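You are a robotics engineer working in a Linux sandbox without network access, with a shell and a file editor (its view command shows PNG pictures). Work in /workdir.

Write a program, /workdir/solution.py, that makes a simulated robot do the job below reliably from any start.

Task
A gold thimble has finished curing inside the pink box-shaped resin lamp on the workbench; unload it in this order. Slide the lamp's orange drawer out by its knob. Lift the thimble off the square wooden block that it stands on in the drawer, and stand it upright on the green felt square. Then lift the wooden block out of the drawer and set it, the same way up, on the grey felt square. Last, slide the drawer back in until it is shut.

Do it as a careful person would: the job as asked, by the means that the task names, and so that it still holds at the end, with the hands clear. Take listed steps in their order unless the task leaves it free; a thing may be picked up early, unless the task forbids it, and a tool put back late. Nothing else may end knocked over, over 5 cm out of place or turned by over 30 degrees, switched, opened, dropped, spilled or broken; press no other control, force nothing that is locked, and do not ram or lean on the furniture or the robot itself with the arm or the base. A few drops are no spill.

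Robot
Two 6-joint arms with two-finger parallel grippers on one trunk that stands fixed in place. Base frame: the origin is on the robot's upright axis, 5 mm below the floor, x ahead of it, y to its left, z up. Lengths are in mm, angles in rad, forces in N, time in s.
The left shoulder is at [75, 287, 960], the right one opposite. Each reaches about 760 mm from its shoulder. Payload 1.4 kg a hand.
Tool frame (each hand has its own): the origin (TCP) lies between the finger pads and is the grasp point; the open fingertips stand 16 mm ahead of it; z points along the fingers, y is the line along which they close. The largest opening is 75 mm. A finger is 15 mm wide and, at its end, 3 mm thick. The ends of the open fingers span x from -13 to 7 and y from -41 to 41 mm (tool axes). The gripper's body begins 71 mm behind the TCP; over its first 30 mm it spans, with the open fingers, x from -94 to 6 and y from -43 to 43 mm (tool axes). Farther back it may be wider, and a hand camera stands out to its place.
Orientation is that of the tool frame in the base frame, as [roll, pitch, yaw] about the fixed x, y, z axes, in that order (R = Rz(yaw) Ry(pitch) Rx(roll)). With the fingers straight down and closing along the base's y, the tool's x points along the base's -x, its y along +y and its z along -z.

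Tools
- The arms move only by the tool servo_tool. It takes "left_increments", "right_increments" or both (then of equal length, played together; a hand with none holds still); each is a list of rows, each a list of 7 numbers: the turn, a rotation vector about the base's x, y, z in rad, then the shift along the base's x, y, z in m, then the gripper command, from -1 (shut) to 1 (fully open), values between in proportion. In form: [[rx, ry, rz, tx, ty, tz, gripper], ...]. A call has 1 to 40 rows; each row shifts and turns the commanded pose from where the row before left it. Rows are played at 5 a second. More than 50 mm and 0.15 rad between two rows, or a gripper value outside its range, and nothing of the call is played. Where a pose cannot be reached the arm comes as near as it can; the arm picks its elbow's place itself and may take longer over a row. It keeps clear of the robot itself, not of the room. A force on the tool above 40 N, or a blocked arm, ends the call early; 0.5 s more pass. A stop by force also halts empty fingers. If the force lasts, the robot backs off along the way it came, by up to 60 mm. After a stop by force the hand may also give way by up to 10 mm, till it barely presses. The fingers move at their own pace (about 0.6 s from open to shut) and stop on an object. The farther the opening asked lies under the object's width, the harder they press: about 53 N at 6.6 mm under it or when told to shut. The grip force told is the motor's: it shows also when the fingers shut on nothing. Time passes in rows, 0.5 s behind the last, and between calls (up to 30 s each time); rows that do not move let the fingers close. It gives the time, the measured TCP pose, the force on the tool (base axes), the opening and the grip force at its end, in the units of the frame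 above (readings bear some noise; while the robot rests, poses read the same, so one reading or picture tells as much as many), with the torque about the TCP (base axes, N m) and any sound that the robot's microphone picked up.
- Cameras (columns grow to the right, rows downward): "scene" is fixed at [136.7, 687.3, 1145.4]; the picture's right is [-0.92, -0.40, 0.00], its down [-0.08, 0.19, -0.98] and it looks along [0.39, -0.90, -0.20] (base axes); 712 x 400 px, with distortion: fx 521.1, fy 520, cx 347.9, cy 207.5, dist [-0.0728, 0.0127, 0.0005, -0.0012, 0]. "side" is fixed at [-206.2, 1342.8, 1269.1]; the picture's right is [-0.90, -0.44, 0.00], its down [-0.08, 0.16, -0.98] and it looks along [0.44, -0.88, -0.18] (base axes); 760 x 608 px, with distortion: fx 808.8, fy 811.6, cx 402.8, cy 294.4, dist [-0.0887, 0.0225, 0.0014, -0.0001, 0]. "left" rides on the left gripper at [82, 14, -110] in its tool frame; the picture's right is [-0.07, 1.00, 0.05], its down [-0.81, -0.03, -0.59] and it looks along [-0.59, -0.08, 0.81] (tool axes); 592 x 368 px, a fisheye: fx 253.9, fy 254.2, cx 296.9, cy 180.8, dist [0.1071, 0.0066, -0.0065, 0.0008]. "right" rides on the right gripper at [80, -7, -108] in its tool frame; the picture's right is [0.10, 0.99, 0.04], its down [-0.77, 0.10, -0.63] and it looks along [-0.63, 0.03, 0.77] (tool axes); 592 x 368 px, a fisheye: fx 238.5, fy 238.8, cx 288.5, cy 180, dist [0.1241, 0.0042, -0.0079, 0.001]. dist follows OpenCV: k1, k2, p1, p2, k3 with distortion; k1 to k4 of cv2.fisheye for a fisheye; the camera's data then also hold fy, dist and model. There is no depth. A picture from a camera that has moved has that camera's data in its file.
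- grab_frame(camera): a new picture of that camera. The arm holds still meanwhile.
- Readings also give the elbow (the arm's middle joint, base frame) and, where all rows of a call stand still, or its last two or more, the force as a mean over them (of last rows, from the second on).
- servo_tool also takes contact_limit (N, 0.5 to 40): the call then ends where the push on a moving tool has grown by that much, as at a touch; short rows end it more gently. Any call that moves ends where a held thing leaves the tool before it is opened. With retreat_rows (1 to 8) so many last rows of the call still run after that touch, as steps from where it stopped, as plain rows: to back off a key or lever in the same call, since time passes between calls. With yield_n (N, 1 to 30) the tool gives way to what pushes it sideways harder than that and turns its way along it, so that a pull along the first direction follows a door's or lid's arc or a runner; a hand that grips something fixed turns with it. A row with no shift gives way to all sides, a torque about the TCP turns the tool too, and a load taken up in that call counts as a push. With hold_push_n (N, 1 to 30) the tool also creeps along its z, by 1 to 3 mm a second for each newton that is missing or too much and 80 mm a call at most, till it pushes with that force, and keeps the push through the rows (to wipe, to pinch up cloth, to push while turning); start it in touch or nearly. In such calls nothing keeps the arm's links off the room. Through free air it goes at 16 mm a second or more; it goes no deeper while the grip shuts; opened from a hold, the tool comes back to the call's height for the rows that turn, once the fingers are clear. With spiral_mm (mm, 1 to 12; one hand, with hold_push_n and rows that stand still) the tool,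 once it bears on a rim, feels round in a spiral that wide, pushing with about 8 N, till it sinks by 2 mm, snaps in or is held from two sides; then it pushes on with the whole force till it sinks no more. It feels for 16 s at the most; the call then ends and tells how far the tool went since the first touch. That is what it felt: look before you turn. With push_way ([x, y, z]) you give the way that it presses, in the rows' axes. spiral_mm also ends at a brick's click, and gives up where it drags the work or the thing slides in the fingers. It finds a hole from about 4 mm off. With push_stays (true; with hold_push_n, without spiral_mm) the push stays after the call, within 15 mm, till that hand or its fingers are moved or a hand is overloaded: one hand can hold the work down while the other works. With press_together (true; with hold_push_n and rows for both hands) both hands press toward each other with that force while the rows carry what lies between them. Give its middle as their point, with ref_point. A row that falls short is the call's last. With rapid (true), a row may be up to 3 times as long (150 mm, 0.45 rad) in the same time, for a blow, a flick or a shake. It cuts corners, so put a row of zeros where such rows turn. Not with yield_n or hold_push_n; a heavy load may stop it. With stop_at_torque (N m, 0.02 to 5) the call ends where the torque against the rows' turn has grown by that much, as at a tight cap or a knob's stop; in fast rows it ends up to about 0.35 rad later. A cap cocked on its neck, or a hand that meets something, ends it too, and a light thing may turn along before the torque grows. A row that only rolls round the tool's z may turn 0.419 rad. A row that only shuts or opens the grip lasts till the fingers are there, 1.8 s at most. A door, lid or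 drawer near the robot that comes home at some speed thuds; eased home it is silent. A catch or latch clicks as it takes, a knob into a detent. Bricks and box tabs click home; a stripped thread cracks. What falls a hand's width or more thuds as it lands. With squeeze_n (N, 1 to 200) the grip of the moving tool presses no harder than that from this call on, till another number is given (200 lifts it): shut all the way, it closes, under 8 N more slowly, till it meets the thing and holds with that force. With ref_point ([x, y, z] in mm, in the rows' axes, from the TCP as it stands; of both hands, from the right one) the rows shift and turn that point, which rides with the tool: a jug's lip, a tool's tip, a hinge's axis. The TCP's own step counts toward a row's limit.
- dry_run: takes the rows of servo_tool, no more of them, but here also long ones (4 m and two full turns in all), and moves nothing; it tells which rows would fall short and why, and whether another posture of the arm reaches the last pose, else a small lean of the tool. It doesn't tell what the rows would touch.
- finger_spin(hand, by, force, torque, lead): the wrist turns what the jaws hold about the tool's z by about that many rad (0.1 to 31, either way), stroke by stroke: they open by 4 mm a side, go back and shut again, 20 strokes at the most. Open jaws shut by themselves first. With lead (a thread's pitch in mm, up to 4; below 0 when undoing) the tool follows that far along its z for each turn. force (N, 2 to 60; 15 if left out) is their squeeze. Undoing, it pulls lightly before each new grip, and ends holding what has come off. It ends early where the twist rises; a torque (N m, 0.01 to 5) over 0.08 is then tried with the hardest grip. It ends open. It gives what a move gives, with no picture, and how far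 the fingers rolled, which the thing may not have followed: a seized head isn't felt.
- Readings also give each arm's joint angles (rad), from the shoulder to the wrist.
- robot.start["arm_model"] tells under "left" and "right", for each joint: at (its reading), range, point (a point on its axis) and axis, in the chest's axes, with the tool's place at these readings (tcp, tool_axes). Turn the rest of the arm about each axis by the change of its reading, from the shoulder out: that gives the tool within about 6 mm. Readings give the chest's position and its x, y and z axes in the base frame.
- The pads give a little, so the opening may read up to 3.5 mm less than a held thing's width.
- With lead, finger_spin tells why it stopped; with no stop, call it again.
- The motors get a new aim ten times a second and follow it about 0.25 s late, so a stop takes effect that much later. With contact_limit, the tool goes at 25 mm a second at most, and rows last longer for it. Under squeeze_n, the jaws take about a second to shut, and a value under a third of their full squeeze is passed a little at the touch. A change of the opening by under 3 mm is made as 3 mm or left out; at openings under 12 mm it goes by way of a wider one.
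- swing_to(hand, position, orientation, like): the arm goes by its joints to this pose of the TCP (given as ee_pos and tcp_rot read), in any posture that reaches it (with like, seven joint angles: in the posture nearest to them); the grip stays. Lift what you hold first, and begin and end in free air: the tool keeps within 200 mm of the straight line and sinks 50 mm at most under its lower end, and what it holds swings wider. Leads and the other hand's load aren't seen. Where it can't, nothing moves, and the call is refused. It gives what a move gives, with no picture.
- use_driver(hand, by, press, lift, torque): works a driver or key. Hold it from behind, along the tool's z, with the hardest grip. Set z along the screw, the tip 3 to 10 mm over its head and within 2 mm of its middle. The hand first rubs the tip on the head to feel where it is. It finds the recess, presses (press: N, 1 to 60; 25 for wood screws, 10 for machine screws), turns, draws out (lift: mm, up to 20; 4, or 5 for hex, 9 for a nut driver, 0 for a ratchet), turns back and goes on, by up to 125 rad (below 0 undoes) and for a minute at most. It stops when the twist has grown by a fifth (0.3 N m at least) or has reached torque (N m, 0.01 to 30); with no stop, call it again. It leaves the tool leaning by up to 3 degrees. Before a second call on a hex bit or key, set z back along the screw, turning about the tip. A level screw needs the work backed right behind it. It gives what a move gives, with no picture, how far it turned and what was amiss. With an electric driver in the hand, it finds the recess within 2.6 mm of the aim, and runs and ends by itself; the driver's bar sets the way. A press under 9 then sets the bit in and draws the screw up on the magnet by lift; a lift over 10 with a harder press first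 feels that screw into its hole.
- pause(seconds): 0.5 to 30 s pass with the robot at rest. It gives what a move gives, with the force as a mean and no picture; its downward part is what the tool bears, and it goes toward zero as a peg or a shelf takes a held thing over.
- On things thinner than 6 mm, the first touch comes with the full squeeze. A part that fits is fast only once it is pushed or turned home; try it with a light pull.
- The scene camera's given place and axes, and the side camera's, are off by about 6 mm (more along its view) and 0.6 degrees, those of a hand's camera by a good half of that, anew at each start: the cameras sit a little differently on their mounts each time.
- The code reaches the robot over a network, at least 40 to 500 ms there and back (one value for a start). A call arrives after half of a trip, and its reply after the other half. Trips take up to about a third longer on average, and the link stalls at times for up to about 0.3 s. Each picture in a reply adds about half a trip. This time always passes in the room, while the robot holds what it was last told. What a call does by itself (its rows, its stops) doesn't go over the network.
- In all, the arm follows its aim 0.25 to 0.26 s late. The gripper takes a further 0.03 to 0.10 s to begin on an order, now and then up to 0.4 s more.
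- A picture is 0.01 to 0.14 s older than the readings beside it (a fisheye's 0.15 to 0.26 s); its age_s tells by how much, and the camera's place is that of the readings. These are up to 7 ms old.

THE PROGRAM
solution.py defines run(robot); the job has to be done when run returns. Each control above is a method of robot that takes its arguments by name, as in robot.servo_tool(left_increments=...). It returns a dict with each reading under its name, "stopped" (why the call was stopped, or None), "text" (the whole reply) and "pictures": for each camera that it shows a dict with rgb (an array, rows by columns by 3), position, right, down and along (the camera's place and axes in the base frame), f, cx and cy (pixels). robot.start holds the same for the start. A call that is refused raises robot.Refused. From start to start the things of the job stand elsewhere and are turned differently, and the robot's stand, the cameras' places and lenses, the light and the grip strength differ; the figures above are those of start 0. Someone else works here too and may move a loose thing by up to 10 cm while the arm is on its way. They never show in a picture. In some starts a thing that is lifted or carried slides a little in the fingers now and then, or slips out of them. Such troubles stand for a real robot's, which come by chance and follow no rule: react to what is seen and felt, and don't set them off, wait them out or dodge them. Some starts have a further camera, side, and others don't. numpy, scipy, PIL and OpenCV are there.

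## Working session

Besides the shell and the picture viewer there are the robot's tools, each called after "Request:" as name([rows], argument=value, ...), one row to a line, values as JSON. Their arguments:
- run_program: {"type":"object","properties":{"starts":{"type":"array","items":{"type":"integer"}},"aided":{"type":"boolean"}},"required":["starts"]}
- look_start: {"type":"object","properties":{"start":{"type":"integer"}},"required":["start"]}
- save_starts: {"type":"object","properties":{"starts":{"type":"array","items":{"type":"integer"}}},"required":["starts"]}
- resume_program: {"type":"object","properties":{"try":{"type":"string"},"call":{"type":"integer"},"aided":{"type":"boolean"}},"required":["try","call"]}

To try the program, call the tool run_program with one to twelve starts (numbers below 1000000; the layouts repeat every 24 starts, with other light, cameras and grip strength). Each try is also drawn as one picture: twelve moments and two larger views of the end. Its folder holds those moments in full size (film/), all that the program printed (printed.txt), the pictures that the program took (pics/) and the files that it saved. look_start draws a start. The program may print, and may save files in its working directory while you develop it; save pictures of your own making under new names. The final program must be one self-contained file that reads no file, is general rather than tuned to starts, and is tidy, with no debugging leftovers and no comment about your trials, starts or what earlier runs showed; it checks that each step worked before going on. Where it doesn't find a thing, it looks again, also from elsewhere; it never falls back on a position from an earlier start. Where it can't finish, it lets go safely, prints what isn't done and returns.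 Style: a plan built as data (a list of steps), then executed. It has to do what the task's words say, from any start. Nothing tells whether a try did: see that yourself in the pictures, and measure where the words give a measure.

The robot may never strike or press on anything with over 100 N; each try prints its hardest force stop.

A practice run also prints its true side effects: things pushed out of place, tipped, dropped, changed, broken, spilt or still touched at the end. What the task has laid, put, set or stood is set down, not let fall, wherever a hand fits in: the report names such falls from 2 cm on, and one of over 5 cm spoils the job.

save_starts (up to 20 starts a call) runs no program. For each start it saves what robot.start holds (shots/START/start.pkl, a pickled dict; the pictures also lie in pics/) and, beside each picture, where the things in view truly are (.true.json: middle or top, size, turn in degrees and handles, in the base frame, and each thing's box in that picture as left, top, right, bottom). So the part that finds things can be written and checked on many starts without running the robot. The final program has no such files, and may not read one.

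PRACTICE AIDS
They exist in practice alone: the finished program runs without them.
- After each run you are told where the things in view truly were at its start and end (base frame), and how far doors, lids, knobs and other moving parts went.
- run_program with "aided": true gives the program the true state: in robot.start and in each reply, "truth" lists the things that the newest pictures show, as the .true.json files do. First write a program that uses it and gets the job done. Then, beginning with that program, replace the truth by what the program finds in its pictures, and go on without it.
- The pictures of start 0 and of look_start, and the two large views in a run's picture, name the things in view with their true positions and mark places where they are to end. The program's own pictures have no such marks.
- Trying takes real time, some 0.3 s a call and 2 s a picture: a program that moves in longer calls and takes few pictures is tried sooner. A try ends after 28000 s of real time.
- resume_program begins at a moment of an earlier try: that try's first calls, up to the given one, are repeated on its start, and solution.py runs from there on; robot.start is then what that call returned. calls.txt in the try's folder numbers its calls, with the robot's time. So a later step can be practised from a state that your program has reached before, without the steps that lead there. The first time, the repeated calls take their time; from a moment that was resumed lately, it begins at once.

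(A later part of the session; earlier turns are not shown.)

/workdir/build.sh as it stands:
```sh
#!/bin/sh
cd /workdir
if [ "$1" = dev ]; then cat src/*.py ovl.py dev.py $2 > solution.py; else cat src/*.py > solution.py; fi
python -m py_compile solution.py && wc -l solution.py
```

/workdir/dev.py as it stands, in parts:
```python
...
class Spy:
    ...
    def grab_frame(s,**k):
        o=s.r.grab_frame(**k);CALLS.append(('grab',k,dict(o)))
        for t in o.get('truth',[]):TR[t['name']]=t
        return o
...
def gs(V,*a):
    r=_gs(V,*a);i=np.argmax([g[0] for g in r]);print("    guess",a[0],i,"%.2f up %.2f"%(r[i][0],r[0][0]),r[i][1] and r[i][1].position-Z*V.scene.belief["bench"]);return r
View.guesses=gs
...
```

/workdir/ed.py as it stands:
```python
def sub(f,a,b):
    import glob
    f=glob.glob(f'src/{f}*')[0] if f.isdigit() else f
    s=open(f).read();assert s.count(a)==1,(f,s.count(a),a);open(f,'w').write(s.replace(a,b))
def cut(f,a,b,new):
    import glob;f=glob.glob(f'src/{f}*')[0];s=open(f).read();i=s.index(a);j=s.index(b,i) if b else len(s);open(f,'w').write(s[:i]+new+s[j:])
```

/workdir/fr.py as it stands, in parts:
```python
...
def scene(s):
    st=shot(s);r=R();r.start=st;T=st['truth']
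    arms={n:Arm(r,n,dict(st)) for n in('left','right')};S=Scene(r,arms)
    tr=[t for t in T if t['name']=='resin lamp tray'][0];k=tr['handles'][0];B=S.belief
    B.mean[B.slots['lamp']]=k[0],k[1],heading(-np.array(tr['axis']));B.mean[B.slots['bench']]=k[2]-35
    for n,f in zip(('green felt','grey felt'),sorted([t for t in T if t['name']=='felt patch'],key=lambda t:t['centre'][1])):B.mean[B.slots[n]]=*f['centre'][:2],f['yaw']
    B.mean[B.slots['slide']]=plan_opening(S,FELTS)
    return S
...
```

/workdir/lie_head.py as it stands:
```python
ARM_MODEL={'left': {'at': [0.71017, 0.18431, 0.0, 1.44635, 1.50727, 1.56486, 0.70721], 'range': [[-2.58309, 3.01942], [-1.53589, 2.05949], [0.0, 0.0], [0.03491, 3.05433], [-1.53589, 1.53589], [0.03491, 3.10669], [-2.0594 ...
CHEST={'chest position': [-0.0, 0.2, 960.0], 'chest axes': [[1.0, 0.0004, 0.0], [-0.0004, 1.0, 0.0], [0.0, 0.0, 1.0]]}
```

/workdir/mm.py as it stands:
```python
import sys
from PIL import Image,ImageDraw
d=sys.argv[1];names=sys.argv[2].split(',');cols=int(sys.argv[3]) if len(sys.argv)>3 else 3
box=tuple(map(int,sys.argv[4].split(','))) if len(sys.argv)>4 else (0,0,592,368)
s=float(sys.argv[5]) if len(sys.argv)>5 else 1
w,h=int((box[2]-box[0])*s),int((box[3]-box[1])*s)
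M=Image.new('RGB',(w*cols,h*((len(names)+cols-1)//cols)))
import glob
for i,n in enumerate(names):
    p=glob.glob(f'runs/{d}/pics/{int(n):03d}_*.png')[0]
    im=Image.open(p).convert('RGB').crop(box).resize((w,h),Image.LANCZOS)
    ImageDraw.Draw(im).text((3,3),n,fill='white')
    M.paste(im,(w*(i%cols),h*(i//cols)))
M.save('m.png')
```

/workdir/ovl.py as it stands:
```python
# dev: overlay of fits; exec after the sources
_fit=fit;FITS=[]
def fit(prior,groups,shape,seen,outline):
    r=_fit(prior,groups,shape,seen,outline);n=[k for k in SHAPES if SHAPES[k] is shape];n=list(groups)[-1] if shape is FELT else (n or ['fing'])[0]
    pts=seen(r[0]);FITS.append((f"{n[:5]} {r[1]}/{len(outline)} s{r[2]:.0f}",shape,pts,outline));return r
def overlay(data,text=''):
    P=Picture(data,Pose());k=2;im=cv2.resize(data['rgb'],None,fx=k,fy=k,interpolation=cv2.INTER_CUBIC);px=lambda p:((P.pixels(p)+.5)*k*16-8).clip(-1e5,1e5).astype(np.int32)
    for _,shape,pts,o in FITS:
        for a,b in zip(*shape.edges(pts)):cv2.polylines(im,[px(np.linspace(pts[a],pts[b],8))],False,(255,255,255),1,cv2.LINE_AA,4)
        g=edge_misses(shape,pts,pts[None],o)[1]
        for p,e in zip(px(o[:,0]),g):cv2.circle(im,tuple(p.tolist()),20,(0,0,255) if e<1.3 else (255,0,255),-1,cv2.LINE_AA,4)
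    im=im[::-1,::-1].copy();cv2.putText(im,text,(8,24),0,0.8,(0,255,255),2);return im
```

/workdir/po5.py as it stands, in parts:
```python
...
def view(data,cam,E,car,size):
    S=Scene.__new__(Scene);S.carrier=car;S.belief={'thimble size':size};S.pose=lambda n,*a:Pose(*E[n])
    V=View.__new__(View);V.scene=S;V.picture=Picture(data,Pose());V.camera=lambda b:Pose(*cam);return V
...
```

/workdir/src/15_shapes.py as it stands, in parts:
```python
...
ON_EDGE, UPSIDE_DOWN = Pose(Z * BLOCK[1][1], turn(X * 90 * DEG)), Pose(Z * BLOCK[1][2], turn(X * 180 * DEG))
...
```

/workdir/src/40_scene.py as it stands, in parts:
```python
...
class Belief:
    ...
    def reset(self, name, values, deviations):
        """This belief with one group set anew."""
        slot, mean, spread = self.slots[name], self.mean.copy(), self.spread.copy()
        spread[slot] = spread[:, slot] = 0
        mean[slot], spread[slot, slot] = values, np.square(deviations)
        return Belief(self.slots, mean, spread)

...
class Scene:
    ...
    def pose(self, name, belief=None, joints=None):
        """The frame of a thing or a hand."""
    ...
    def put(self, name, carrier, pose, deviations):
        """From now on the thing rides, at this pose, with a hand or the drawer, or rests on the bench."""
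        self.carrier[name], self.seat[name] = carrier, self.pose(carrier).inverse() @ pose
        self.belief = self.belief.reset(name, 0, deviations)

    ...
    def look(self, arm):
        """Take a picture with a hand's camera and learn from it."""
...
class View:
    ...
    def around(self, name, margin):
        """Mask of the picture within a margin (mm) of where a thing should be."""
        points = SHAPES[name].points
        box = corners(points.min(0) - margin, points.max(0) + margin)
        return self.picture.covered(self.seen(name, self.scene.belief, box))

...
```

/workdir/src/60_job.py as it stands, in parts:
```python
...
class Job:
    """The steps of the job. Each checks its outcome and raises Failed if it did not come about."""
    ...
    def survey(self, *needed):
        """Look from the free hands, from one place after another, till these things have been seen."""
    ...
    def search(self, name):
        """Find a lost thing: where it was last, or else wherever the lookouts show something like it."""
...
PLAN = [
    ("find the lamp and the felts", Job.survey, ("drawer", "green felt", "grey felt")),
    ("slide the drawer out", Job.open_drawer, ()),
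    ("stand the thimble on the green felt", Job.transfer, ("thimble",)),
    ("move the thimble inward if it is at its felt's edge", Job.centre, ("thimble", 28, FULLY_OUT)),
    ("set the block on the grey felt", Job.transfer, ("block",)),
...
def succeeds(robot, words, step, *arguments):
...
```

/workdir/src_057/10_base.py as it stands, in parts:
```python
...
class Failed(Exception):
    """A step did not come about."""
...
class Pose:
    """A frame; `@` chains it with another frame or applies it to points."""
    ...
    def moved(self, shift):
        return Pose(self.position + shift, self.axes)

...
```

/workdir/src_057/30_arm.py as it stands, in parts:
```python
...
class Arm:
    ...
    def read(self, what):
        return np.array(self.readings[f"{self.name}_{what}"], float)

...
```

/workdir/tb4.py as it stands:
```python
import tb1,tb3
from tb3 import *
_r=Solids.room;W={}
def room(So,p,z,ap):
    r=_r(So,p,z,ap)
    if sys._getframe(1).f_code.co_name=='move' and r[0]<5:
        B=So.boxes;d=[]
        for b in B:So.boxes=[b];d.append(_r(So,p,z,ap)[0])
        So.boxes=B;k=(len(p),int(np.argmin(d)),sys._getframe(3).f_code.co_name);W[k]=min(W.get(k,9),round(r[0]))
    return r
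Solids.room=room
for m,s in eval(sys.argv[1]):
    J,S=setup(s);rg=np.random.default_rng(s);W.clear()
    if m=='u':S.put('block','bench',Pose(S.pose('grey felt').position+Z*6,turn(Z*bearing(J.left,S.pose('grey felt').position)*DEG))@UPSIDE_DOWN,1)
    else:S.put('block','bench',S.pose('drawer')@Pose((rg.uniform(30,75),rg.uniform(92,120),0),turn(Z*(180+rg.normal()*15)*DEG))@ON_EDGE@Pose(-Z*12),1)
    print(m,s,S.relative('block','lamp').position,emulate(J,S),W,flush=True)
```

```bash
cd /workdir && cat > edge1.py <<'EOF'

# resumed after the block's slip (dev only)
def _run(robot):
    robot.start=dict(robot.start,arm_model=ARM_MODEL,**CHEST)
    robot.start['pictures']={n:robot.grab_frame(camera=n)['pictures'][n] for n in ('left','right')}
    J=Job(robot);S=J.scene
    S.belief=S.belief.reset('slide',102,5);S.lost|={'block','thimble'}
    J.survey('drawer','green felt','grey felt')
    S.put('thimble','bench',S.pose('green felt').moved(Z*6),[4,4,2,2,2,4]);S.lost.discard('thimble')
    S.put('block','bench',S.pose('drawer')@Pose((70,100,45)),1)
    for words,step,args in PLAN[4:]:
        for k in range(2,10):
            if succeeds(robot,words,step,J,*args):print('Done',words);break
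            for arm in (J.right,J.left):succeeds(robot,'clear',J.withdraw,arm,k%3>0)
        else:return
EOF
python - <<'EOF'
s=open('/workdir/dev.py').read()
s=s.replace('''print("    guess",a[0],i,"%.2f up %.2f"%(r[i][0],r[0][0]),''','''print("    guess",a[0],i,"%.2f up %.2f"%(r[i][0],r[0][0]),"other %.2f"%r[1][0],len(a),''')
open('/workdir/dev.py','w').write(s)
EOF
./build.sh dev "lie_head.py edge1.py"; python mm.py 057_start12015 83,86,92,94 2
```

```text
1601 solution.py
```

Request:
resume_program(try="057_start12015", call=86, aided=true)

```text
start 12015: the program ran to its end; ended at 641 s after 221 calls; force stops 0; side effects: print block tipped; picture: runs/058_start12015/film.png
truly, at the start (base frame, mm): resin lamp tray middle [724.0, -68.0, 881.0], slid to 0.0 (shut 0.0, open 105.0); felt patch middle [452.0, -193.0, 865.0], turned -10.0 degrees; printing block middle [729.0, -68.0, 887.0], turned -94.0 degrees; felt patch middle [463.0, 72.0, 865.0], turned 73.0 degrees; resin pendant middle [441.0, -93.0, 866.0], turned -107.0 degrees; resin pendant middle [448.0, -21.0, 866.0], turned -66.0 degrees; felt flower middle [472.0, 179.0, 865.0], turned -96.0 degrees; tape cassette middle [480.0, -360.0, 870.0], turned -135.0 degrees; wooden tag middle [524.0, 259.0, 865.0], turned -108.0 degrees; chipboard tag middle [427.0, -442.0, 864.0], turned -88.0 degrees; label printer text key middle [676.0, -250.0, 914.0], slid to -0.0 (shut 0.0, open 3.0); resin lamp start key middle [716.0, -117.0, 954.0], slid to -0.0 (shut 0.0, open 3.0); label printer print key middle [671.0, -320.0, 914.0], slid to -0.0 (shut 0.0, open 3.0); glue gun dock power switch middle [673.0, 126.0, 887.0], turned to -10.0 degrees (shut -10.0, open 10.0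)
truly, at the end (base frame, mm): resin lamp tray middle [623.0, -60.0, 881.0], slid to 101.3 (shut 0.0, open 105.0); thimble middle [452.0, -193.0, 879.0], turned -96.0 degrees; felt patch middle [452.0, -193.0, 865.0], turned -10.0 degrees; printing block middle [454.0, 55.0, 893.0], turned -122.0 degrees; felt patch middle [463.0, 71.0, 865.0], turned 73.0 degrees; felt flower middle [472.0, 179.0, 865.0], turned -96.0 degrees; wooden tag middle [524.0, 259.0, 865.0], turned -108.0 degrees; tape cassette middle [480.0, -360.0, 870.0], turned -135.0 degrees; resin pendant middle [441.0, -93.0, 866.0], turned -107.0 degrees; chipboard tag middle [427.0, -442.0, 864.0], turned -88.0 degrees; resin pendant middle [448.0, -21.0, 866.0], turned -66.0 degrees; label printer text key middle [676.0, -250.0, 914.0], slid to -0.0 (shut 0.0, open 3.0); label printer print key middle [671.0, -320.0, 914.0], slid to -0.0 (shut 0.0, open 3.0); rubber stamp middle [605.0, -453.0, 897.0], turned -112.0 degrees; glue gun dock power switch middle [673.0, 126.0, 887.0], turned to -10.0 degrees (shut -10.0, open 10.0); leather patch middle [493.0, 531.0, 864.0], turned -94.0 degrees
truly, parts that move: resin lamp tray slides from 0 (shut) to 105 (open) mm: 0 at the start, 0 to 101.3 on the way, 101.3 at the end; label printer text key slides from 0 (shut) to 3 (open) mm: -0 at the start, -0 to -0 on the way, -0 at the end; resin lamp start key slides from 0 (shut) to 3 (open) mm: -0 at the start, -0 to -0 on the way, -0 at the end; label printer print key slides from 0 (shut) to 3 (open) mm: -0 at the start, -0 to -0 on the way, -0 at the end; glue gun dock power switch turns from -10 (shut) to 10 (open) degrees: -10 at the start, -10 to -10 on the way, -10 at the end; glue gun trigger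 slides from 0 (shut) to 9 (open) mm: -0 at the start, -0 to -0 on the way, -0 at the end; embosser crank turns from 0 (shut) to 1080 (open) degrees: 0 at the start, 0 to 0 on the way, 0 at the end
```

```bash
cd /workdir && grep -E "Trouble|Done|EXC|grip|guess.* 4 \[|!!" runs/058_start12015/dev.txt | cut -c1-130 | head -90
```

```text
    guess block 1 0.40 up 0.27 other 0.40 4 [641.   51.9  25. ]
    guess block 1 0.40 up 0.26 other 0.40 4 [640.7  53.   25.2]
    guess block 1 0.40 up 0.26 other 0.40 4 [640.2  52.6  25. ]
    guess block 1 0.40 up 0.27 other 0.40 4 [639.7  52.7  24.6]
  grip l (0,) None 26.2 moved [ 0.7 -1.4  0.5]
  grip l (np.float64(37.4),) None 0.1 moved [ 0.2 -0.3  0.1]
    guess block 1 0.47 up 0.36 other 0.47 4 [473.6  56.2  29.6]
    guess block 1 0.46 up 0.36 other 0.46 4 [456.7  73.8  30.3]
    guess block 1 0.45 up 0.36 other 0.45 4 [455.7  74.3  31.5]
    guess block 1 0.46 up 0.36 other 0.46 4 [456.2  73.8  30.6]
Trouble with 'set the block on the grey felt': the block does not stand on the grey felt
  grip l (0,) None 27.7 moved [ 0.1 -0.6  0.5]
Trouble with 'set the block on the grey felt': not found: grey felt
  grip l (0,) None 27.0 moved [0. 0. 0.]
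  grip l (np.float64(68.6),) None 0.0 moved [-0.3 -0.3 -2.2]
    guess block 1 0.45 up 0.35 other 0.45 4 [470.2  52.1  31. ]
    guess block 1 0.44 up 0.35 other 0.44 4 [470.1  52.2  31.3]
    guess block 1 0.45 up 0.35 other 0.45 4 [453.2  68.8  30.9]
    guess block 1 0.45 up 0.35 other 0.45 4 [453.2  69.2  30.6]
  grip l (0,) None 26.2 moved [1.  0.3 0.5]
Trouble with 'set the block on the grey felt': not found: grey felt
  grip l (0,) None 26.1 moved [0. 0. 0.]
Trouble with 'set the block on the grey felt': not found: grey felt
  grip l (0,) None 26.1 moved [0. 0. 0.]
Trouble with 'set the block on the grey felt': not found: grey felt
  grip l (0,) None 26.3 moved [0. 0. 0.]
  grip l (np.float64(68.3),) None 0.1 moved [-0.9  0.6 -1.2]
    guess block 1 0.47 up 0.35 other 0.47 4 [470.5  48.3  30.4]
    guess block 1 0.44 up 0.35 other 0.44 4 [453.6  66.1  31.1]
    guess block 1 0.48 up 0.36 other 0.48 4 [470.5  48.8  29.6]
    guess block 1 0.48 up 0.35 other 0.48 4 [470.7  47.8  29.8]
  grip l (0,) None 26.6 moved [ 1.9 -0.3  0.3]
Trouble with 'set the block on the grey felt': not found: grey felt
  grip l (0,) None 26.4 moved [0. 0. 0.]
Trouble with 'set the block on the grey felt': not found: grey felt
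  grip l (0,) None 26.5 moved [0. 0. 0.]
Trouble with 'set the block on the grey felt': not found: grey felt
  grip l (0,) None 26.1 moved [0. 0. 0.]
  grip l (np.float64(68.3),) None 0.1 moved [-0.2  0.  -1.4]
```

```bash
cd /workdir && awk '/does not stand/{f=1} f' runs/058_start12015/dev.txt | grep -vE "true slide" | cut -c1-170 | head -42; ls runs/058_start12015/pics | grep png | sed -n 14,34p | tr '\n' ' '
```

```text
Trouble with 'set the block on the grey felt': the block does not stand on the grey felt
  go r t253 [ 376. -245. 1040.] pitch 27 yaw 36 err [ 1.6 -1.1 -1.8] [ 0.6  0.2 -0. ] F [2.6 0.2 1.4] w 74.9
  L17 r | fing 148/195 s2, drawe 84/91 s0, green 95/97 s1, thimb 20/25 s1, block 44/50 s1 B0.44 | jump block 3.1 drawe 4.1 green 1.8 thimb 2.1 | slide 103.2 lamp [654.2 -
       est thimble bench [ 453.8 -191.2    7.2] tilt 1 true ([452.0, -193.0], 6.0, 0)
       est block bench [474.   58.3  30.3] tilt 90 true ([460.0, 66.0], 6.0, 90)
  go l t256 [ 374.  239. 1044.] pitch 29 yaw -36 err [-1.5 -1.   0.1] [ 0.1  0.1 -0.3] F [-1.9 -0.5 -1.5] w 74.9
  L18 l | fing 130/243 s0, drawe 43/44 s1, green 41/42 s0, grey  51/51 s1, lamp 7/14 s0, block 39/48 s1 B0.52 | jump block 2.4 drawe 5.2 green 4.7 grey  4.5 | slide 101.5
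       est block bench [474.2  57.   30.7] tilt 91 true ([460.0, 66.0], 6.0, 90)
  go r t259 [ 364. -393. 1042.] pitch 22 yaw -10 err [-0.7 -1.7  0.1] [ 0.1 -0.2  0.4] F [-2.7  2.4 -4.7] w 74.9
  go l t262 [ 425.   96. 1005.] pitch 56 yaw -39 err [ 0.4 -0.6 -0.3] [ 0.3  0.4 -0.3] F [0.4 0.6 2.6] w 74.9
  go l t263 [425.  96. 979.] pitch 56 yaw -39 err [ 0.6  0.3 -1.8] [0.4 0.3 0.2] F [1.1 0.  3.4] w 74.9
  L19 l | fing 142/178 s0, drawe 88/115 s1, green 51/57 s0, grey  83/84 s0, thimb 10/16 s0, block 64/71 s7 B0.40 | jump block 5.2 drawe 4.8 green 3.8 grey  3.3 | slide 10
       est block bench [475.1  55.5  30.3] tilt 91 true ([460.0, 66.0], 6.0, 90)
  go l t266 [449.  72. 941.] pitch 56 yaw -39 err [-2.2  1.4 -3.4] [0.2 0.8 0. ] F [-5.4  2.3  0. ] w 74.9
  L20 l | fing 135/194 s0, drawe 50/87 s0, green 46/66 s1, grey  121/122 s1, thimb 8/17 s0, block 44/78 s1 B0.47 | jump block 1.4 drawe 1.1 green 0.7 grey  0.7 | slide 10
       est block bench [475.7  55.1  29.9] tilt 91 true ([460.0, 66.0], 6.0, 90)
  go l t268 [455.  68. 912.] pitch 56 yaw -39 err [-0.8 -1.1 -1.2] [ 0.4  0.4 -0. ] F [0.3 0.3 2.3] w 74.9
  L21 l | fing 125/204 s0, drawe 0/70 s0, drawe 21/37 s0, grey  91/100 s1, thimb 9/14 s0, block 96/116 s4 B0.59 | jump block 1.9 drawe 1.2 grey  0.7 | slide 100.1 lamp [6
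       est block bench [476.5  54.4  29.9] tilt 91 true ([460.0, 66.0], 6.0, 90)
  go l t271 [460.  66. 904.] pitch 56 yaw -40 err [-2.4  0.7 -4.1] [0.1 0.8 0.1] F [-3.5  1.4  2.4] w 74.9
  go l t272 [460.  66. 904.] pitch 56 yaw -40 err [ 0.5  0.4 -0.8] [0.2 0.1 0.2] F [-1.5 -0.6 -3. ] w 74.9
  grip l (0,) None 27.7 moved [ 0.1 -0.6  0.5]
  go l t277 [461.  65. 938.] pitch 56 yaw -40 err [-1.2  0.4 -4. ] [ 0.4  0.8 -0.1] F [ 0.3  0.5 -3.9] w 49.9
  L22 l | drawe 0/81 s0, drawe 9/81 s0, green 48/59 s1, grey  186/187 s3, thimb 10/16 s1 | jump green 2.5 grey  1.1 | slide 99.9 lamp [655.1 -65.4  -4.9]
       est block left [475.7  55.4  59.2] tilt 90 true ([458.0, 67.0], 36.0, 89)
  go l t292 [454.  67. 926.] pitch 33 yaw 45 err [ 1.1 -2.7 -2.1] [-0.4  0.1  0.1] F [-5.6  8.1 -1.4] w 49.6
  L23 l | drawe 136/181 s1, green 80/80 s1, thimb 21/26 s1 | jump drawe 2.3 green 2.0 thimb 2.2 | slide 100.3 lamp [654.6 -65.8  -4.7]
       est thimble bench [ 454.2 -191.4    7.2] tilt 0 true ([452.0, -193.0], 6.0, 0)
       est block left [469.1  68.3  41.4] tilt 2 true ([465.0, 69.0], 50.0, 1)
  go r t295 [ 376. -245. 1044.] pitch 27 yaw 37 err [ 0.8 -1.   0.6] [ 0.7 -0.2 -0. ] F [-3.9 -1.8 -3.2] w 74.9
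  L24 r | fing 138/179 s0, drawe 81/88 s1, green 94/95 s1, thimb 20/25 s0 | jump drawe 1.0 green 0.7 thimb 0.7 | slide 100.6 lamp [654.3 -65.2  -4.8]
       est thimble bench [ 454.6 -191.3    7.4] tilt 1 true ([452.0, -193.0], 6.0, 0)
  go r t298 [ 398. -206. 1042.] pitch 42 yaw 20 err [ 2.3 -1.6  2.6] [ 0.5 -0.4  0.2] F [ 3.8 -0.7  3.1] w 74.9
  L25 r | fing 136/178 s1, drawe 99/102 s1, green 61/62 s1, thimb 26/29 s0 | jump drawe 1.8 green 1.8 thimb 1.5 | slide 100.4 lamp [654.4 -65.1  -5.1]
       est thimble bench [ 454.5 -191.     7.5] tilt 1 true ([452.0, -193.0], 6.0, 0)
  go r t301 [ 377. -244. 1044.] pitch 27 yaw 37 err [ 0.7  0.3 -0.2] [0.5 0.  0.2] F [-3.9  1.2 -5.5] w 74.9
  go r t303 [ 327. -175. 1046.] pitch 15 yaw 6 err [ 2.2 -1.9  0.9] [ 0.3 -0.4  0.5] F [-2.7 -2.8 -3.6] w 74.9
  L26 r | fing 115/155 s1, drawe 95/97 s0, green 92/92 s1, thimb 16/21 s0 | jump drawe 2.1 green 3.1 thimb 2.9 | slide 100.1 lamp [655.1 -64.1  -5. ]
       est thimble bench [ 455.1 -191.1    7.5] tilt 1 true ([452.0, -193.0], 6.0, 0)
  go r t306 [ 377. -245. 1044.] pitch 27 yaw 37 err [ 1.4 -2.   2.2] [ 0.5 -0.5  0.2] F [-0.1  1.6 -1. ] w 74.9
Trouble with 'set the block on the grey felt': not found: grey felt
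  go r t308 [ 377. -245. 1044.] pitch 27 yaw 37 err [ 1.4 -1.4  2.1] [ 0.4 -0.6  0.2] F [1.4 0.1 2.5] w 74.9
145_left.png 147_left.png 150_left.png 153_left.png 155_left.png 157_left.png 160_left.png 163_right.png 165_left.png 170_left.png 172_left.png 174_left.png 180_left.png 184_left.png 186_right.png 188_right.png 191_right.png 195_right.png 205_left.png 207_left.png 209_left.png 
```

```bash
cd /workdir && python mm.py 058_start12015 184,186 2 0,0,592,368 1.2
```

```text
(no output)
```

View /workdir/m.png

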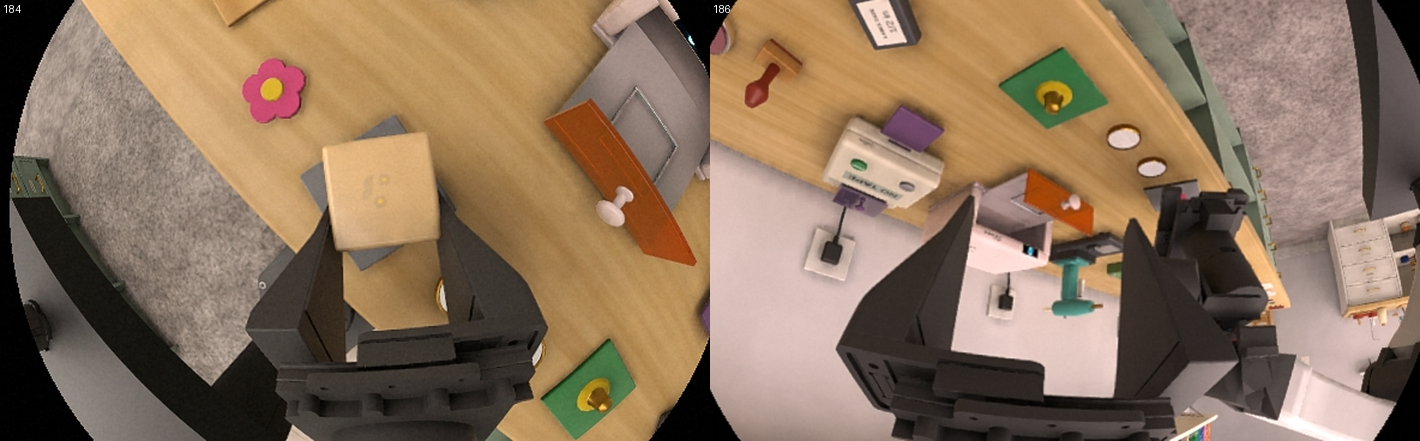

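```bash
cd /workdir && cat > e6.py <<'EOF'
from ed import sub, cut
sub('40', '''    def match(self, name, outline,''', '''    def hides(self, name, other):
        """Whether one thing should cover most of another in the picture."""
        behind = self.around(other, 0)
        return (self.around(name, 3) & behind).sum() > behind.sum() / 2

    def match(self, name, outline,''')
sub('60', '''            if felt not in scene.look(arm).sighted and up > 0:
''', '''            view = scene.look(arm)
            if up > 0 and felt not in view.sighted and not view.hides(name, felt):
''')
EOF
python e6.py; ./build.sh dev "lie_head.py edge1.py"
```

```text
1607 solution.py
```

Request:
resume_program(try="057_start12015", call=86, aided=true)

```text
start 12015: the program ran to its end; ended at 412 s after 131 calls; force stops 0; side effects: none; picture: runs/059_start12015/film.png
truly, at the start (base frame, mm): resin lamp tray middle [724.0, -68.0, 881.0], slid to 0.0 (shut 0.0, open 105.0); felt patch middle [452.0, -193.0, 865.0], turned -10.0 degrees; printing block middle [729.0, -68.0, 887.0], turned -94.0 degrees; felt patch middle [463.0, 72.0, 865.0], turned 73.0 degrees; resin pendant middle [441.0, -93.0, 866.0], turned -107.0 degrees; resin pendant middle [448.0, -21.0, 866.0], turned -66.0 degrees; felt flower middle [472.0, 179.0, 865.0], turned -96.0 degrees; tape cassette middle [480.0, -360.0, 870.0], turned -135.0 degrees; wooden tag middle [524.0, 259.0, 865.0], turned -108.0 degrees; chipboard tag middle [427.0, -442.0, 864.0], turned -88.0 degrees; label printer text key middle [676.0, -250.0, 914.0], slid to -0.0 (shut 0.0, open 3.0); resin lamp start key middle [716.0, -117.0, 954.0], slid to -0.0 (shut 0.0, open 3.0); label printer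 print key middle [671.0, -320.0, 914.0], slid to -0.0 (shut 0.0, open 3.0); glue gun dock power switch middle [673.0, 126.0, 887.0], turned to -10.0 degrees (shut -10.0, open 10.0)
truly, at the end (base frame, mm): resin lamp tray middle [724.0, -67.0, 881.0], slid to 0.0 (shut 0.0, open 105.0); thimble middle [452.0, -193.0, 879.0], turned -96.0 degrees; felt patch middle [452.0, -193.0, 865.0], turned -10.0 degrees; printing block middle [460.0, 72.0, 880.0], turned -133.0 degrees; felt patch middle [462.0, 71.0, 865.0], turned 73.0 degrees; felt flower middle [472.0, 179.0, 865.0], turned -96.0 degrees; wooden tag middle [524.0, 259.0, 865.0], turned -108.0 degrees; tape cassette middle [480.0, -360.0, 870.0], turned -135.0 degrees; resin pendant middle [441.0, -93.0, 866.0], turned -107.0 degrees; chipboard tag middle [427.0, -442.0, 864.0], turned -88.0 degrees; resin pendant middle [448.0, -21.0, 866.0], turned -66.0 degrees; label printer text key middle [676.0, -250.0, 914.0], slid to -0.0 (shut 0.0, open 3.0); label printer print key middle [671.0, -320.0, 914.0], slid to -0.0 (shut 0.0, open 3.0); glue gun dock power switch middle [673.0, 126.0, 887.0], turned to -10.0 degrees (shut -10.0, open 10.0); rubber stamp middle [605.0, -453.0, 897.0], turned -112.0 degrees; glue gun trigger middle [726.0, 153.0, 962.0], slid to -0.0 (shut 0.0, open 9.0)
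truly, parts that move: resin lamp tray slides from 0 (shut) to 105 (open) mm: 0 at the start, 0 to 101.3 on the way, 0 at the end; label printer text key slides from 0 (shut) to 3 (open) mm: -0 at the start, -0 to -0 on the way, -0 at the end; resin lamp start key slides from 0 (shut) to 3 (open) mm: -0 at the start, -0 to -0 on the way, -0 at the end; label printer print key slides from 0 (shut) to 3 (open) mm: -0 at the start, -0 to -0 on the way, -0 at the end; glue gun dock power switch turns from -10 (shut) to 10 (open) degrees: -10 at the start, -10 to -10 on the way, -10 at the end; embosser crank turns from 0 (shut) to 1080 (open) degrees: 0 at the start, 0 to 0 on the way, 0 at the end; glue gun trigger slides from 0 (shut) to 9 (open) mm: -0 at the start, -0 to -0 on the way, -0 at the end
```

```bash
cd /workdir && cat > edge2.py <<'EOF'

# turn the block over on purpose, so that it has to be turned back (dev only)
_cw=Job.check_way_up;ONCE=[1];_tr=Job.transfer
def tr(J,name):
    J.strayed.add(name);_tr(J,name)
def cw(J):
    if ONCE:
        ONCE.pop();S=J.scene;S.put('block','bench',S.pose('block')@UPSIDE_DOWN,[4,4,2,2,2,4]);raise Failed('ON PURPOSE')
    _cw(J)
Job.check_way_up=cw;PLAN[4]=(PLAN[4][0],tr,('block',))
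EOF
./build.sh dev "edge2.py"
```

```text
1599 solution.py
```

Request:
run_program(starts=[16802,16804,16808,16812,16813], aided=true)

```text
start 16802: the program ran to its end; ended at 795 s after 379 calls; force stops 0; side effects: print block tipped; picture: runs/060_start16802/film.png
truly, at the start (base frame, mm): resin lamp tray middle [669.0, -110.0, 876.0], slid to 0.0 (shut 0.0, open 105.0); felt patch middle [383.0, -257.0, 859.0], turned 39.0 degrees; printing block middle [674.0, -111.0, 882.0], turned -95.0 degrees; felt patch middle [520.0, 7.0, 859.0], turned 144.0 degrees; resin pendant middle [395.0, -140.0, 860.0], turned -41.0 degrees; felt flower middle [421.0, 135.0, 859.0], turned -96.0 degrees; resin pendant middle [392.0, -57.0, 860.0], turned -66.0 degrees; tape cassette middle [460.0, -375.0, 865.0], turned -143.0 degrees; wooden tag middle [462.0, 216.0, 859.0], turned -62.0 degrees; chipboard tag middle [353.0, -472.0, 858.0], turned -93.0 degrees; label printer text key middle [619.0, -292.0, 908.0], slid to -0.0 (shut 0.0, open 3.0); label printer print key middle [613.0, -361.0, 908.0], slid to -0.0 (shut 0.0, open 3.0); rubber stamp middle [487.0, -525.0, 892.0], turned -148.0 degrees; glue gun dock power switch middle [621.0, 85.0, 881.0], turned to -10.0 degrees (shut -10.0, open 10.0); resin lamp start key middle [660.0, -160.0, 948.0], slid to -0.0 (shut 0.0, open 3.0); label printer middle [653.0, -330.0, 883.0], turned -95.0 degrees
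truly, at the end (base frame, mm): resin lamp tray middle [564.0, -101.0, 876.0], slid to 105.0 (shut 0.0, open 105.0); thimble middle [384.0, -255.0, 873.0], turned -107.0 degrees; felt patch middle [383.0, -256.0, 859.0], turned 39.0 degrees; printing block middle [541.0, 17.0, 887.0], turned 26.0 degrees; felt patch middle [524.0, 8.0, 859.0], turned 144.0 degrees; wooden tag middle [462.0, 216.0, 859.0], turned -62.0 degrees; felt flower middle [421.0, 135.0, 859.0], turned -96.0 degrees; resin pendant middle [395.0, -140.0, 860.0], turned -41.0 degrees; tape cassette middle [460.0, -375.0, 865.0], turned -143.0 degrees; resin pendant middle [392.0, -57.0, 860.0], turned -66.0 degrees; label printer text key middle [619.0, -292.0, 908.0], slid to -0.0 (shut 0.0, open 3.0); chipboard tag middle [353.0, -472.0, 858.0], turned -93.0 degrees; label printer print key middle [613.0, -361.0, 908.0], slid to -0.0 (shut 0.0, open 3.0); glue gun dock power switch middle [621.0, 85.0, 881.0], turned to -10.0 degrees (shut -10.0, open 10.0); resin lamp start key middle [660.0, -160.0, 948.0], slid to -0.0 (shut 0.0, open 3.0); glue gun trigger middle [673.0, 110.0, 956.0], slid to -0.0 (shut 0.0, open 9.0)
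truly, parts that move: resin lamp tray slides from 0 (shut) to 105 (open) mm: 0 at the start, 0 to 105 on the way, 105 at the end; label printer text key slides from 0 (shut) to 3 (open) mm: -0 at the start, -0 to -0 on the way, -0 at the end; label printer print key slides from 0 (shut) to 3 (open) mm: -0 at the start, -0 to -0 on the way, -0 at the end; glue gun dock power switch turns from -10 (shut) to 10 (open) degrees: -10 at the start, -10 to -10 on the way, -10 at the end; resin lamp start key slides from 0 (shut) to 3 (open) mm: -0 at the start, -0 to -0 on the way, -0 at the end; embosser crank turns from 0 (shut) to 1080 (open) degrees: 0 at the start, 0 to 0 on the way, 0 at the end; glue gun trigger slides from 0 (shut) to 9 (open) mm: -0 at the start, -0 to -0 on the way, -0 at the end

start 16804: the program ran to its end; ended at 822 s after 384 calls; force stops 0; side effects: none; picture: runs/060_start16804/film.png
truly, at the start (base frame, mm): resin lamp tray middle [692.0, -113.0, 876.0], slid to 0.0 (shut 0.0, open 105.0); thimble middle [698.0, -113.0, 906.0], turned -96.0 degrees; felt patch middle [446.0, -286.0, 860.0], turned 74.0 degrees; printing block middle [698.0, -113.0, 882.0], turned -96.0 degrees; felt patch middle [536.0, 5.0, 860.0], turned -12.0 degrees; resin pendant middle [405.0, -127.0, 860.0], turned -72.0 degrees; felt flower middle [436.0, 127.0, 859.0], turned -92.0 degrees; resin pendant middle [414.0, -58.0, 860.0], turned -124.0 degrees; wooden tag middle [444.0, 252.0, 859.0], turned -66.0 degrees; tape cassette middle [436.0, -430.0, 865.0], turned -106.0 degrees; chipboard tag middle [410.0, -510.0, 858.0], turned -100.0 degrees; label printer text key middle [638.0, -293.0, 908.0], slid to -0.0 (shut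 0.0, open 3.0); label printer print key middle [631.0, -363.0, 909.0], slid to -0.0 (shut 0.0, open 3.0); glue gun dock power switch middle [648.0, 83.0, 881.0], turned to -10.0 degrees (shut -10.0, open 10.0); resin lamp start key middle [682.0, -162.0, 948.0], slid to -0.0 (shut 0.0, open 3.0); rubber stamp middle [501.0, -544.0, 892.0], turned -69.0 degrees
truly, at the end (base frame, mm): resin lamp tray middle [693.0, -112.0, 876.0], slid to 0.0 (shut 0.0, open 105.0); thimble middle [447.0, -286.0, 874.0], turned -111.0 degrees; felt patch middle [446.0, -287.0, 860.0], turned 74.0 degrees; printing block middle [532.0, 9.0, 875.0], turned 28.0 degrees; felt patch middle [536.0, 7.0, 860.0], turned -13.0 degrees; wooden tag middle [444.0, 252.0, 859.0], turned -66.0 degrees; resin pendant middle [405.0, -127.0, 860.0], turned -72.0 degrees; felt flower middle [436.0, 127.0, 859.0], turned -92.0 degrees; resin pendant middle [414.0, -58.0, 860.0], turned -124.0 degrees; tape cassette middle [436.0, -430.0, 865.0], turned -106.0 degrees; label printer text key middle [638.0, -293.0, 908.0], slid to -0.0 (shut 0.0, open 3.0); label printer print key middle [631.0, -363.0, 909.0], slid to -0.0 (shut 0.0, open 3.0); resin lamp start key middle [683.0, -161.0, 949.0], slid to -0.0 (shut 0.0, open 3.0); leather patch middle [482.0, 493.0, 859.0], turned -96.0 degrees; chipboard tag middle [410.0, -510.0, 858.0], turned -100.0 degrees; embosser crank middle [616.0, 469.0, 915.0], turned to 0.0 degrees (shut 0.0, open 1080.0)
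truly, parts that move: resin lamp tray slides from 0 (shut) to 105 (open) mm: 0 at the start, 0 to 103.3 on the way, 0 at the end; label printer text key slides from 0 (shut) to 3 (open) mm: -0 at the start, -0 to -0 on the way, -0 at the end; label printer print key slides from 0 (shut) to 3 (open) mm: -0 at the start, -0 to -0 on the way, -0 at the end; glue gun dock power switch turns from -10 (shut) to 10 (open) degrees: -10 at the start, -10 to -10 on the way, -10 at the end; resin lamp start key slides from 0 (shut) to 3 (open) mm: -0 at the start, -0 to -0 on the way, -0 at the end; embosser crank turns from 0 (shut) to 1080 (open) degrees: 0 at the start, 0 to 0 on the way, 0 at the end; glue gun trigger slides from 0 (shut) to 9 (open) mm: -0 at the start, -0 to -0 on the way, -0 at the end

start 16808: the program ran to its end; ended at 567 s after 350 calls; force stops 0; side effects: none; picture: runs/060_start16808/film.png
truly, at the start (base frame, mm): resin lamp tray middle [715.0, 20.0, 885.0], slid to 0.0 (shut 0.0, open 105.0); thimble middle [721.0, 21.0, 915.0], turned -84.0 degrees; felt patch middle [472.0, -150.0, 869.0], turned 79.0 degrees; printing block middle [721.0, 21.0, 891.0], turned -84.0 degrees; felt patch middle [510.0, 247.0, 869.0], turned -102.0 degrees; felt flower middle [414.0, 205.0, 869.0], turned -85.0 degrees; resin pendant middle [448.0, -44.0, 870.0], turned -30.0 degrees; resin pendant middle [432.0, 22.0, 870.0], turned -111.0 degrees; wooden tag middle [410.0, 363.0, 869.0], turned -86.0 degrees; chipboard tag middle [493.0, -400.0, 868.0], turned -26.0 degrees; glue gun dock power switch middle [631.0, 202.0, 891.0], turned to -10.0 degrees (shut -10.0, open 10.0); tape cassette middle [571.0, -367.0, 874.0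], turned -116.0 degrees
truly, at the end (base frame, mm): resin lamp tray middle [716.0, 21.0, 885.0], slid to 0.0 (shut 0.0, open 105.0); thimble middle [474.0, -149.0, 884.0], turned -93.0 degrees; felt patch middle [472.0, -150.0, 869.0], turned 79.0 degrees; printing block middle [508.0, 248.0, 884.0], turned -112.0 degrees; felt patch middle [510.0, 246.0, 869.0], turned -102.0 degrees; felt flower middle [414.0, 205.0, 869.0], turned -85.0 degrees; wooden tag middle [410.0, 363.0, 869.0], turned -86.0 degrees; chipboard tag middle [493.0, -400.0, 868.0], turned -26.0 degrees; resin pendant middle [448.0, -44.0, 870.0], turned -30.0 degrees; resin pendant middle [432.0, 22.0, 870.0], turned -111.0 degrees; tape cassette middle [571.0, -367.0, 874.0], turned -116.0 degrees; glue gun dock power switch middle [631.0, 202.0, 891.0], turned to -10.0 degrees (shut -10.0, open 10.0); glue gun trigger middle [677.0, 237.0, 966.0], slid to -0.0 (shut 0.0, open 9.0); glue gun middle [702.0, 240.0, 955.0], turned -84.0 degrees; glue gun dock middle [673.0, 237.0, 886.0], turned -84.0 degrees; label printer text key middle [700.0, -168.0, 918.0], slid to -0.0 (shut 0.0, open 3.0)
truly, parts that move: resin lamp tray slides from 0 (shut) to 105 (open) mm: 0 at the start, 0 to 104.2 on the way, 0 at the end; glue gun dock power switch turns from -10 (shut) to 10 (open) degrees: -10 at the start, -10 to -10 on the way, -10 at the end; glue gun trigger slides from 0 (shut) to 9 (open) mm: -0 at the start, -0 to -0 on the way, -0 at the end; embosser crank turns from 0 (shut) to 1080 (open) degrees: 0 at the start, 0 to 0 on the way, 0 at the end; label printer print key slides from 0 (shut) to 3 (open) mm: -0 at the start, -0 to -0 on the way, -0 at the end; resin lamp start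 key slides from 0 (shut) to 3 (open) mm: -0 at the start, -0 to -0 on the way, -0 at the end; label printer text key slides from 0 (shut) to 3 (open) mm: -0 at the start, -0 to -0 on the way, -0 at the end; embosser roller turns from 0 (shut) to 360 (open) degrees: 0 at the start, 0 to 0 on the way, 0 at the end

start 16812: the program ran to its end; ended at 262 s after 181 calls; force stops 0; side effects: none; picture: runs/060_start16812/film.png
truly, at the start (base frame, mm): resin lamp tray middle [752.0, -35.0, 879.0], slid to 0.0 (shut 0.0, open 105.0); felt patch middle [559.0, -244.0, 862.0], turned -104.0 degrees; printing block middle [757.0, -35.0, 885.0], turned -88.0 degrees; felt patch middle [589.0, 60.0, 862.0], turned 138.0 degrees; resin pendant middle [475.0, -96.0, 863.0], turned -66.0 degrees; resin pendant middle [471.0, -15.0, 863.0], turned -66.0 degrees; felt flower middle [476.0, 177.0, 862.0], turned -93.0 degrees; tape cassette middle [559.0, -384.0, 868.0], turned -52.0 degrees; wooden tag middle [494.0, 312.0, 862.0], turned -71.0 degrees; chipboard tag middle [489.0, -459.0, 861.0], turned -96.0 degrees
truly, at the end (base frame, mm): resin lamp tray middle [752.0, -35.0, 879.0], slid to 0.0 (shut 0.0, open 105.0); thimble middle [558.0, -247.0, 875.0], turned -106.0 degrees; felt patch middle [559.0, -244.0, 862.0], turned -104.0 degrees; printing block middle [586.0, 68.0, 877.0], turned -143.0 degrees; felt patch middle [588.0, 62.0, 862.0], turned 138.0 degrees; felt flower middle [476.0, 177.0, 862.0], turned -93.0 degrees; wooden tag middle [494.0, 312.0, 862.0], turned -71.0 degrees; resin pendant middle [475.0, -96.0, 863.0], turned -66.0 degrees; tape cassette middle [559.0, -384.0, 868.0], turned -52.0 degrees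; resin pendant middle [471.0, -15.0, 863.0], turned -66.0 degrees; chipboard tag middle [489.0, -459.0, 861.0], turned -96.0 degrees; leather patch middle [459.0, 536.0, 862.0], turned -88.0 degrees; glue gun dock power switch middle [681.0, 152.0, 884.0], turned to -10.0 degrees (shut -10.0, open 10.0); rubber stamp middle [602.0, -470.0, 895.0], turned -144.0 degrees; label printer text key middle [723.0, -221.0, 911.0], slid to -0.0 (shut 0.0, open 3.0); glue gun trigger middle [730.0, 184.0, 959.0], slid to -0.0 (shut 0.0, open 9.0)
truly, parts that move: resin lamp tray slides from 0 (shut) to 105 (open) mm: 0 at the start, 0 to 104 on the way, 0 at the end; glue gun dock power switch turns from -10 (shut) to 10 (open) degrees: -10 at the start, -10 to -10 on the way, -10 at the end; glue gun trigger slides from 0 (shut) to 9 (open) mm: -0 at the start, -0 to -0 on the way, -0 at the end; embosser crank turns from 0 (shut) to 1080 (open) degrees: 0 at the start, 0 to 0 on the way, 0 at the end; label printer text key slides from 0 (shut) to 3 (open) mm: -0 at the start, -0 to -0 on the way, -0 at the end; label printer print key slides from 0 (shut) to 3 (open) mm: -0 at the start, -0 to -0 on the way, -0 at the end; resin lamp start key slides from 0 (shut) to 3 (open) mm: -0 at the start, -0 to -0 on the way, -0 at the end; embosser roller turns from 0 (shut) to 360 (open) degrees: 0 at the start, 0 to 0 on the way, 0 at the end

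start 16813: the program ran to its end; ended at 575 s after 356 calls; force stops 0; side effects: print block tipped; picture: runs/060_start16813/film.png
truly, at the start (base frame, mm): resin lamp tray middle [671.0, 57.0, 871.0], slid to 0.0 (shut 0.0, open 105.0); thimble middle [677.0, 57.0, 900.0], turned -88.0 degrees; felt patch middle [407.0, -197.0, 854.0], turned -136.0 degrees; printing block middle [677.0, 57.0, 877.0], turned -88.0 degrees; felt patch middle [486.0, 258.0, 854.0], turned 105.0 degrees; felt flower middle [380.0, 271.0, 854.0], turned -92.0 degrees; resin pendant middle [387.0, 72.0, 855.0], turned -67.0 degrees; resin pendant middle [394.0, -5.0, 855.0], turned -135.0 degrees; wooden tag middle [414.0, 359.0, 854.0], turned -95.0 degrees; tape cassette middle [520.0, -250.0, 860.0], turned -109.0 degrees; glue gun dock power switch middle [601.0, 245.0, 876.0], turned to -10.0 degrees (shut -10.0, open 10.0); chipboard tag middle [441.0, -375.0, 853.0], turned -64.0 degrees; glue gun trigger middle [650.0, 276.0, 951.0], slid to -0.0 (shut 0.0, open 9.0); glue gun dock middle [645.0, 276.0, 872.0], turned -88.0 degrees; label printer text key middle [643.0, -129.0, 903.0], slid to -0.0 (shut 0.0, open 3.0); glue gun middle [675.0, 277.0, 941.0], turned -88.0 degrees
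truly, at the end (base frame, mm): resin lamp tray middle [569.0, 54.0, 871.0], slid to 102.6 (shut 0.0, open 105.0); thimble middle [407.0, -196.0, 869.0], turned -102.0 degrees; felt patch middle [407.0, -197.0, 854.0], turned -136.0 degrees; printing block middle [484.0, 255.0, 882.0], turned 69.0 degrees; felt patch middle [485.0, 257.0, 854.0], turned 105.0 degrees; felt flower middle [380.0, 271.0, 854.0], turned -92.0 degrees; wooden tag middle [414.0, 359.0, 854.0], turned -95.0 degrees; chipboard tag middle [441.0, -375.0, 853.0], turned -64.0 degrees; tape cassette middle [520.0, -250.0, 860.0], turned -109.0 degrees; resin pendant middle [387.0, 72.0, 855.0], turned -67.0 degrees; glue gun dock power switch middle [601.0, 245.0, 876.0], turned to -10.0 degrees (shut -10.0, open 10.0); glue gun trigger middle [650.0, 276.0, 951.0], slid to -0.0 (shut 0.0, open 9.0); rubber stamp middle [593.0, -334.0, 887.0], turned -78.0 degrees; resin pendant middle [394.0, -5.0, 855.0], turned -135.0 degrees; label printer print key middle [645.0, -199.0, 903.0], slid to -0.0 (shut 0.0, open 3.0); glue gun middle [675.0, 277.0, 941.0], turned -88.0 degrees
truly, parts that move: resin lamp tray slides from 0 (shut) to 105 (open) mm: 0 at the start, 0 to 102.8 on the way, 102.6 at the end; glue gun dock power switch turns from -10 (shut) to 10 (open) degrees: -10 at the start, -10 to -10 on the way, -10 at the end; glue gun trigger slides from 0 (shut) to 9 (open) mm: -0 at the start, -0 to -0 on the way, -0 at the end; label printer text key slides from 0 (shut) to 3 (open) mm: -0 at the start, -0 to -0 on the way, -0 at the end; resin lamp start key slides from 0 (shut) to 3 (open) mm: -0 at the start, -0 to -0 on the way, -0 at the end; label printer print key slides from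 0 (shut) to 3 (open) mm: -0 at the start, -0 to -0 on the way, -0 at the end; embosser crank turns from 0 (shut) to 1080 (open) degrees: 0 at the start, 0 to 0 on the way, 0 at the end
```

```bash
cd /workdir && cat > es.py <<'EOF'
import sys,glob,re
for f in sorted(glob.glob(f'runs/{sys.argv[1]}*/dev.txt')):
    o=[f[5:-8]];G=[];last=''
    for l in open(f):
        m=re.search(r'guess block \d \S+ up (\S+) other (\S+) 4 ',l)
        if m:
            G.append((float(m[1]),float(m[2])))
            if len(G)==4:o.append('[%.2f/%.2f]'%(max(g[0] for g in G),max(g[1] for g in G)));G=[]
        m=re.search(r'est block (\w+) .*true .*\], (\S+), (\d+)\)',l)
        if m:last='z%s t%s'%(m[2][:-2],m[3])
        if l.startswith('Trouble'):o.append('<'+l.split("': ")[1].strip()[-22:]+' '+last+'>')
        if l.startswith('Done') :o.append('.')
        if l.startswith('EXC') or l.startswith('Not'):o.append(l[:200 if l[0]=='E' else 8])
        if 'grip' in l and 'float64' in l and len(o)>4:o.append('rel '+last)
    print(' '.join(o).replace('stand on the grey felt',''))
EOF
python es.py 060
```

```text
060_start16802 . . . . rel z6 t1 <ON PURPOSE z5 t0> rel z5 t95 [0.25/0.42] < z5 t90> rel z5 t90 [0.28/0.37] < z5 t90> rel z5 t90 rel z5 t178 <e block is upside down z5 t180> rel z5 t96 [0.22/0.36] < z5 t90> <s now the measured one z34 t90> rel z34 t90 [0.47/0.26] rel z7 t177 <e block is upside down z5 t180> rel z5 t100 [0.24/0.36] < z5 t90> <s now the measured one z35 t88> rel z35 t88 Not done
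060_start16804 . . . . rel z6 t0 <ON PURPOSE z6 t0> rel z6 t86 [0.32/0.40] < z6 t90> rel z6 t90 [0.23/0.35] < z6 t90> rel z6 t175 <e block is upside down z6 t180> rel z8 t90 [0.26/0.34] < z6 t90> rel z6 t91 [0.19/0.36] < z6 t90> <s now the measured one z6 t90> rel z6 t90 [0.21/0.43] rel z14 t1 . . rel z6 t0 . . .
060_start16808 . . . . rel z6 t0 <ON PURPOSE z6 t0> rel z8 t90 [0.20/0.41] < z6 t90> rel z6 t91 [0.31/0.38] < z6 t90> rel z13 t179 <e block is upside down z6 t180> rel z7 t90 [0.20/0.34] < z6 t90> rel z6 t90 [0.34/0.44] < z6 t90> rel z12 t1 . . rel z6 t0 . . .
060_start16812 . . . . rel z5 t1 <ON PURPOSE z5 t0> rel z5 t6 [0.48/0.23] . . rel z5 t0 . . .
060_start16813 . . . . <s now the measured one z14 t14> rel z14 t14 [0.45/0.23] rel z5 t5 <ON PURPOSE z5 t0> rel z11 t74 [0.20/0.41] < z5 t90> rel z5 t90 [0.33/0.42] < z5 t90> rel z9 t179 <e block is upside down z5 t180> <s now the measured one z36 t179> rel z36 t179 [0.49/0.28] rel z6 t177 <e block is upside down z5 t180> rel z6 t91 [0.20/0.43] < z5 t90> rel z5 t91 [0.35/0.47] < z5 t90> Not done
```

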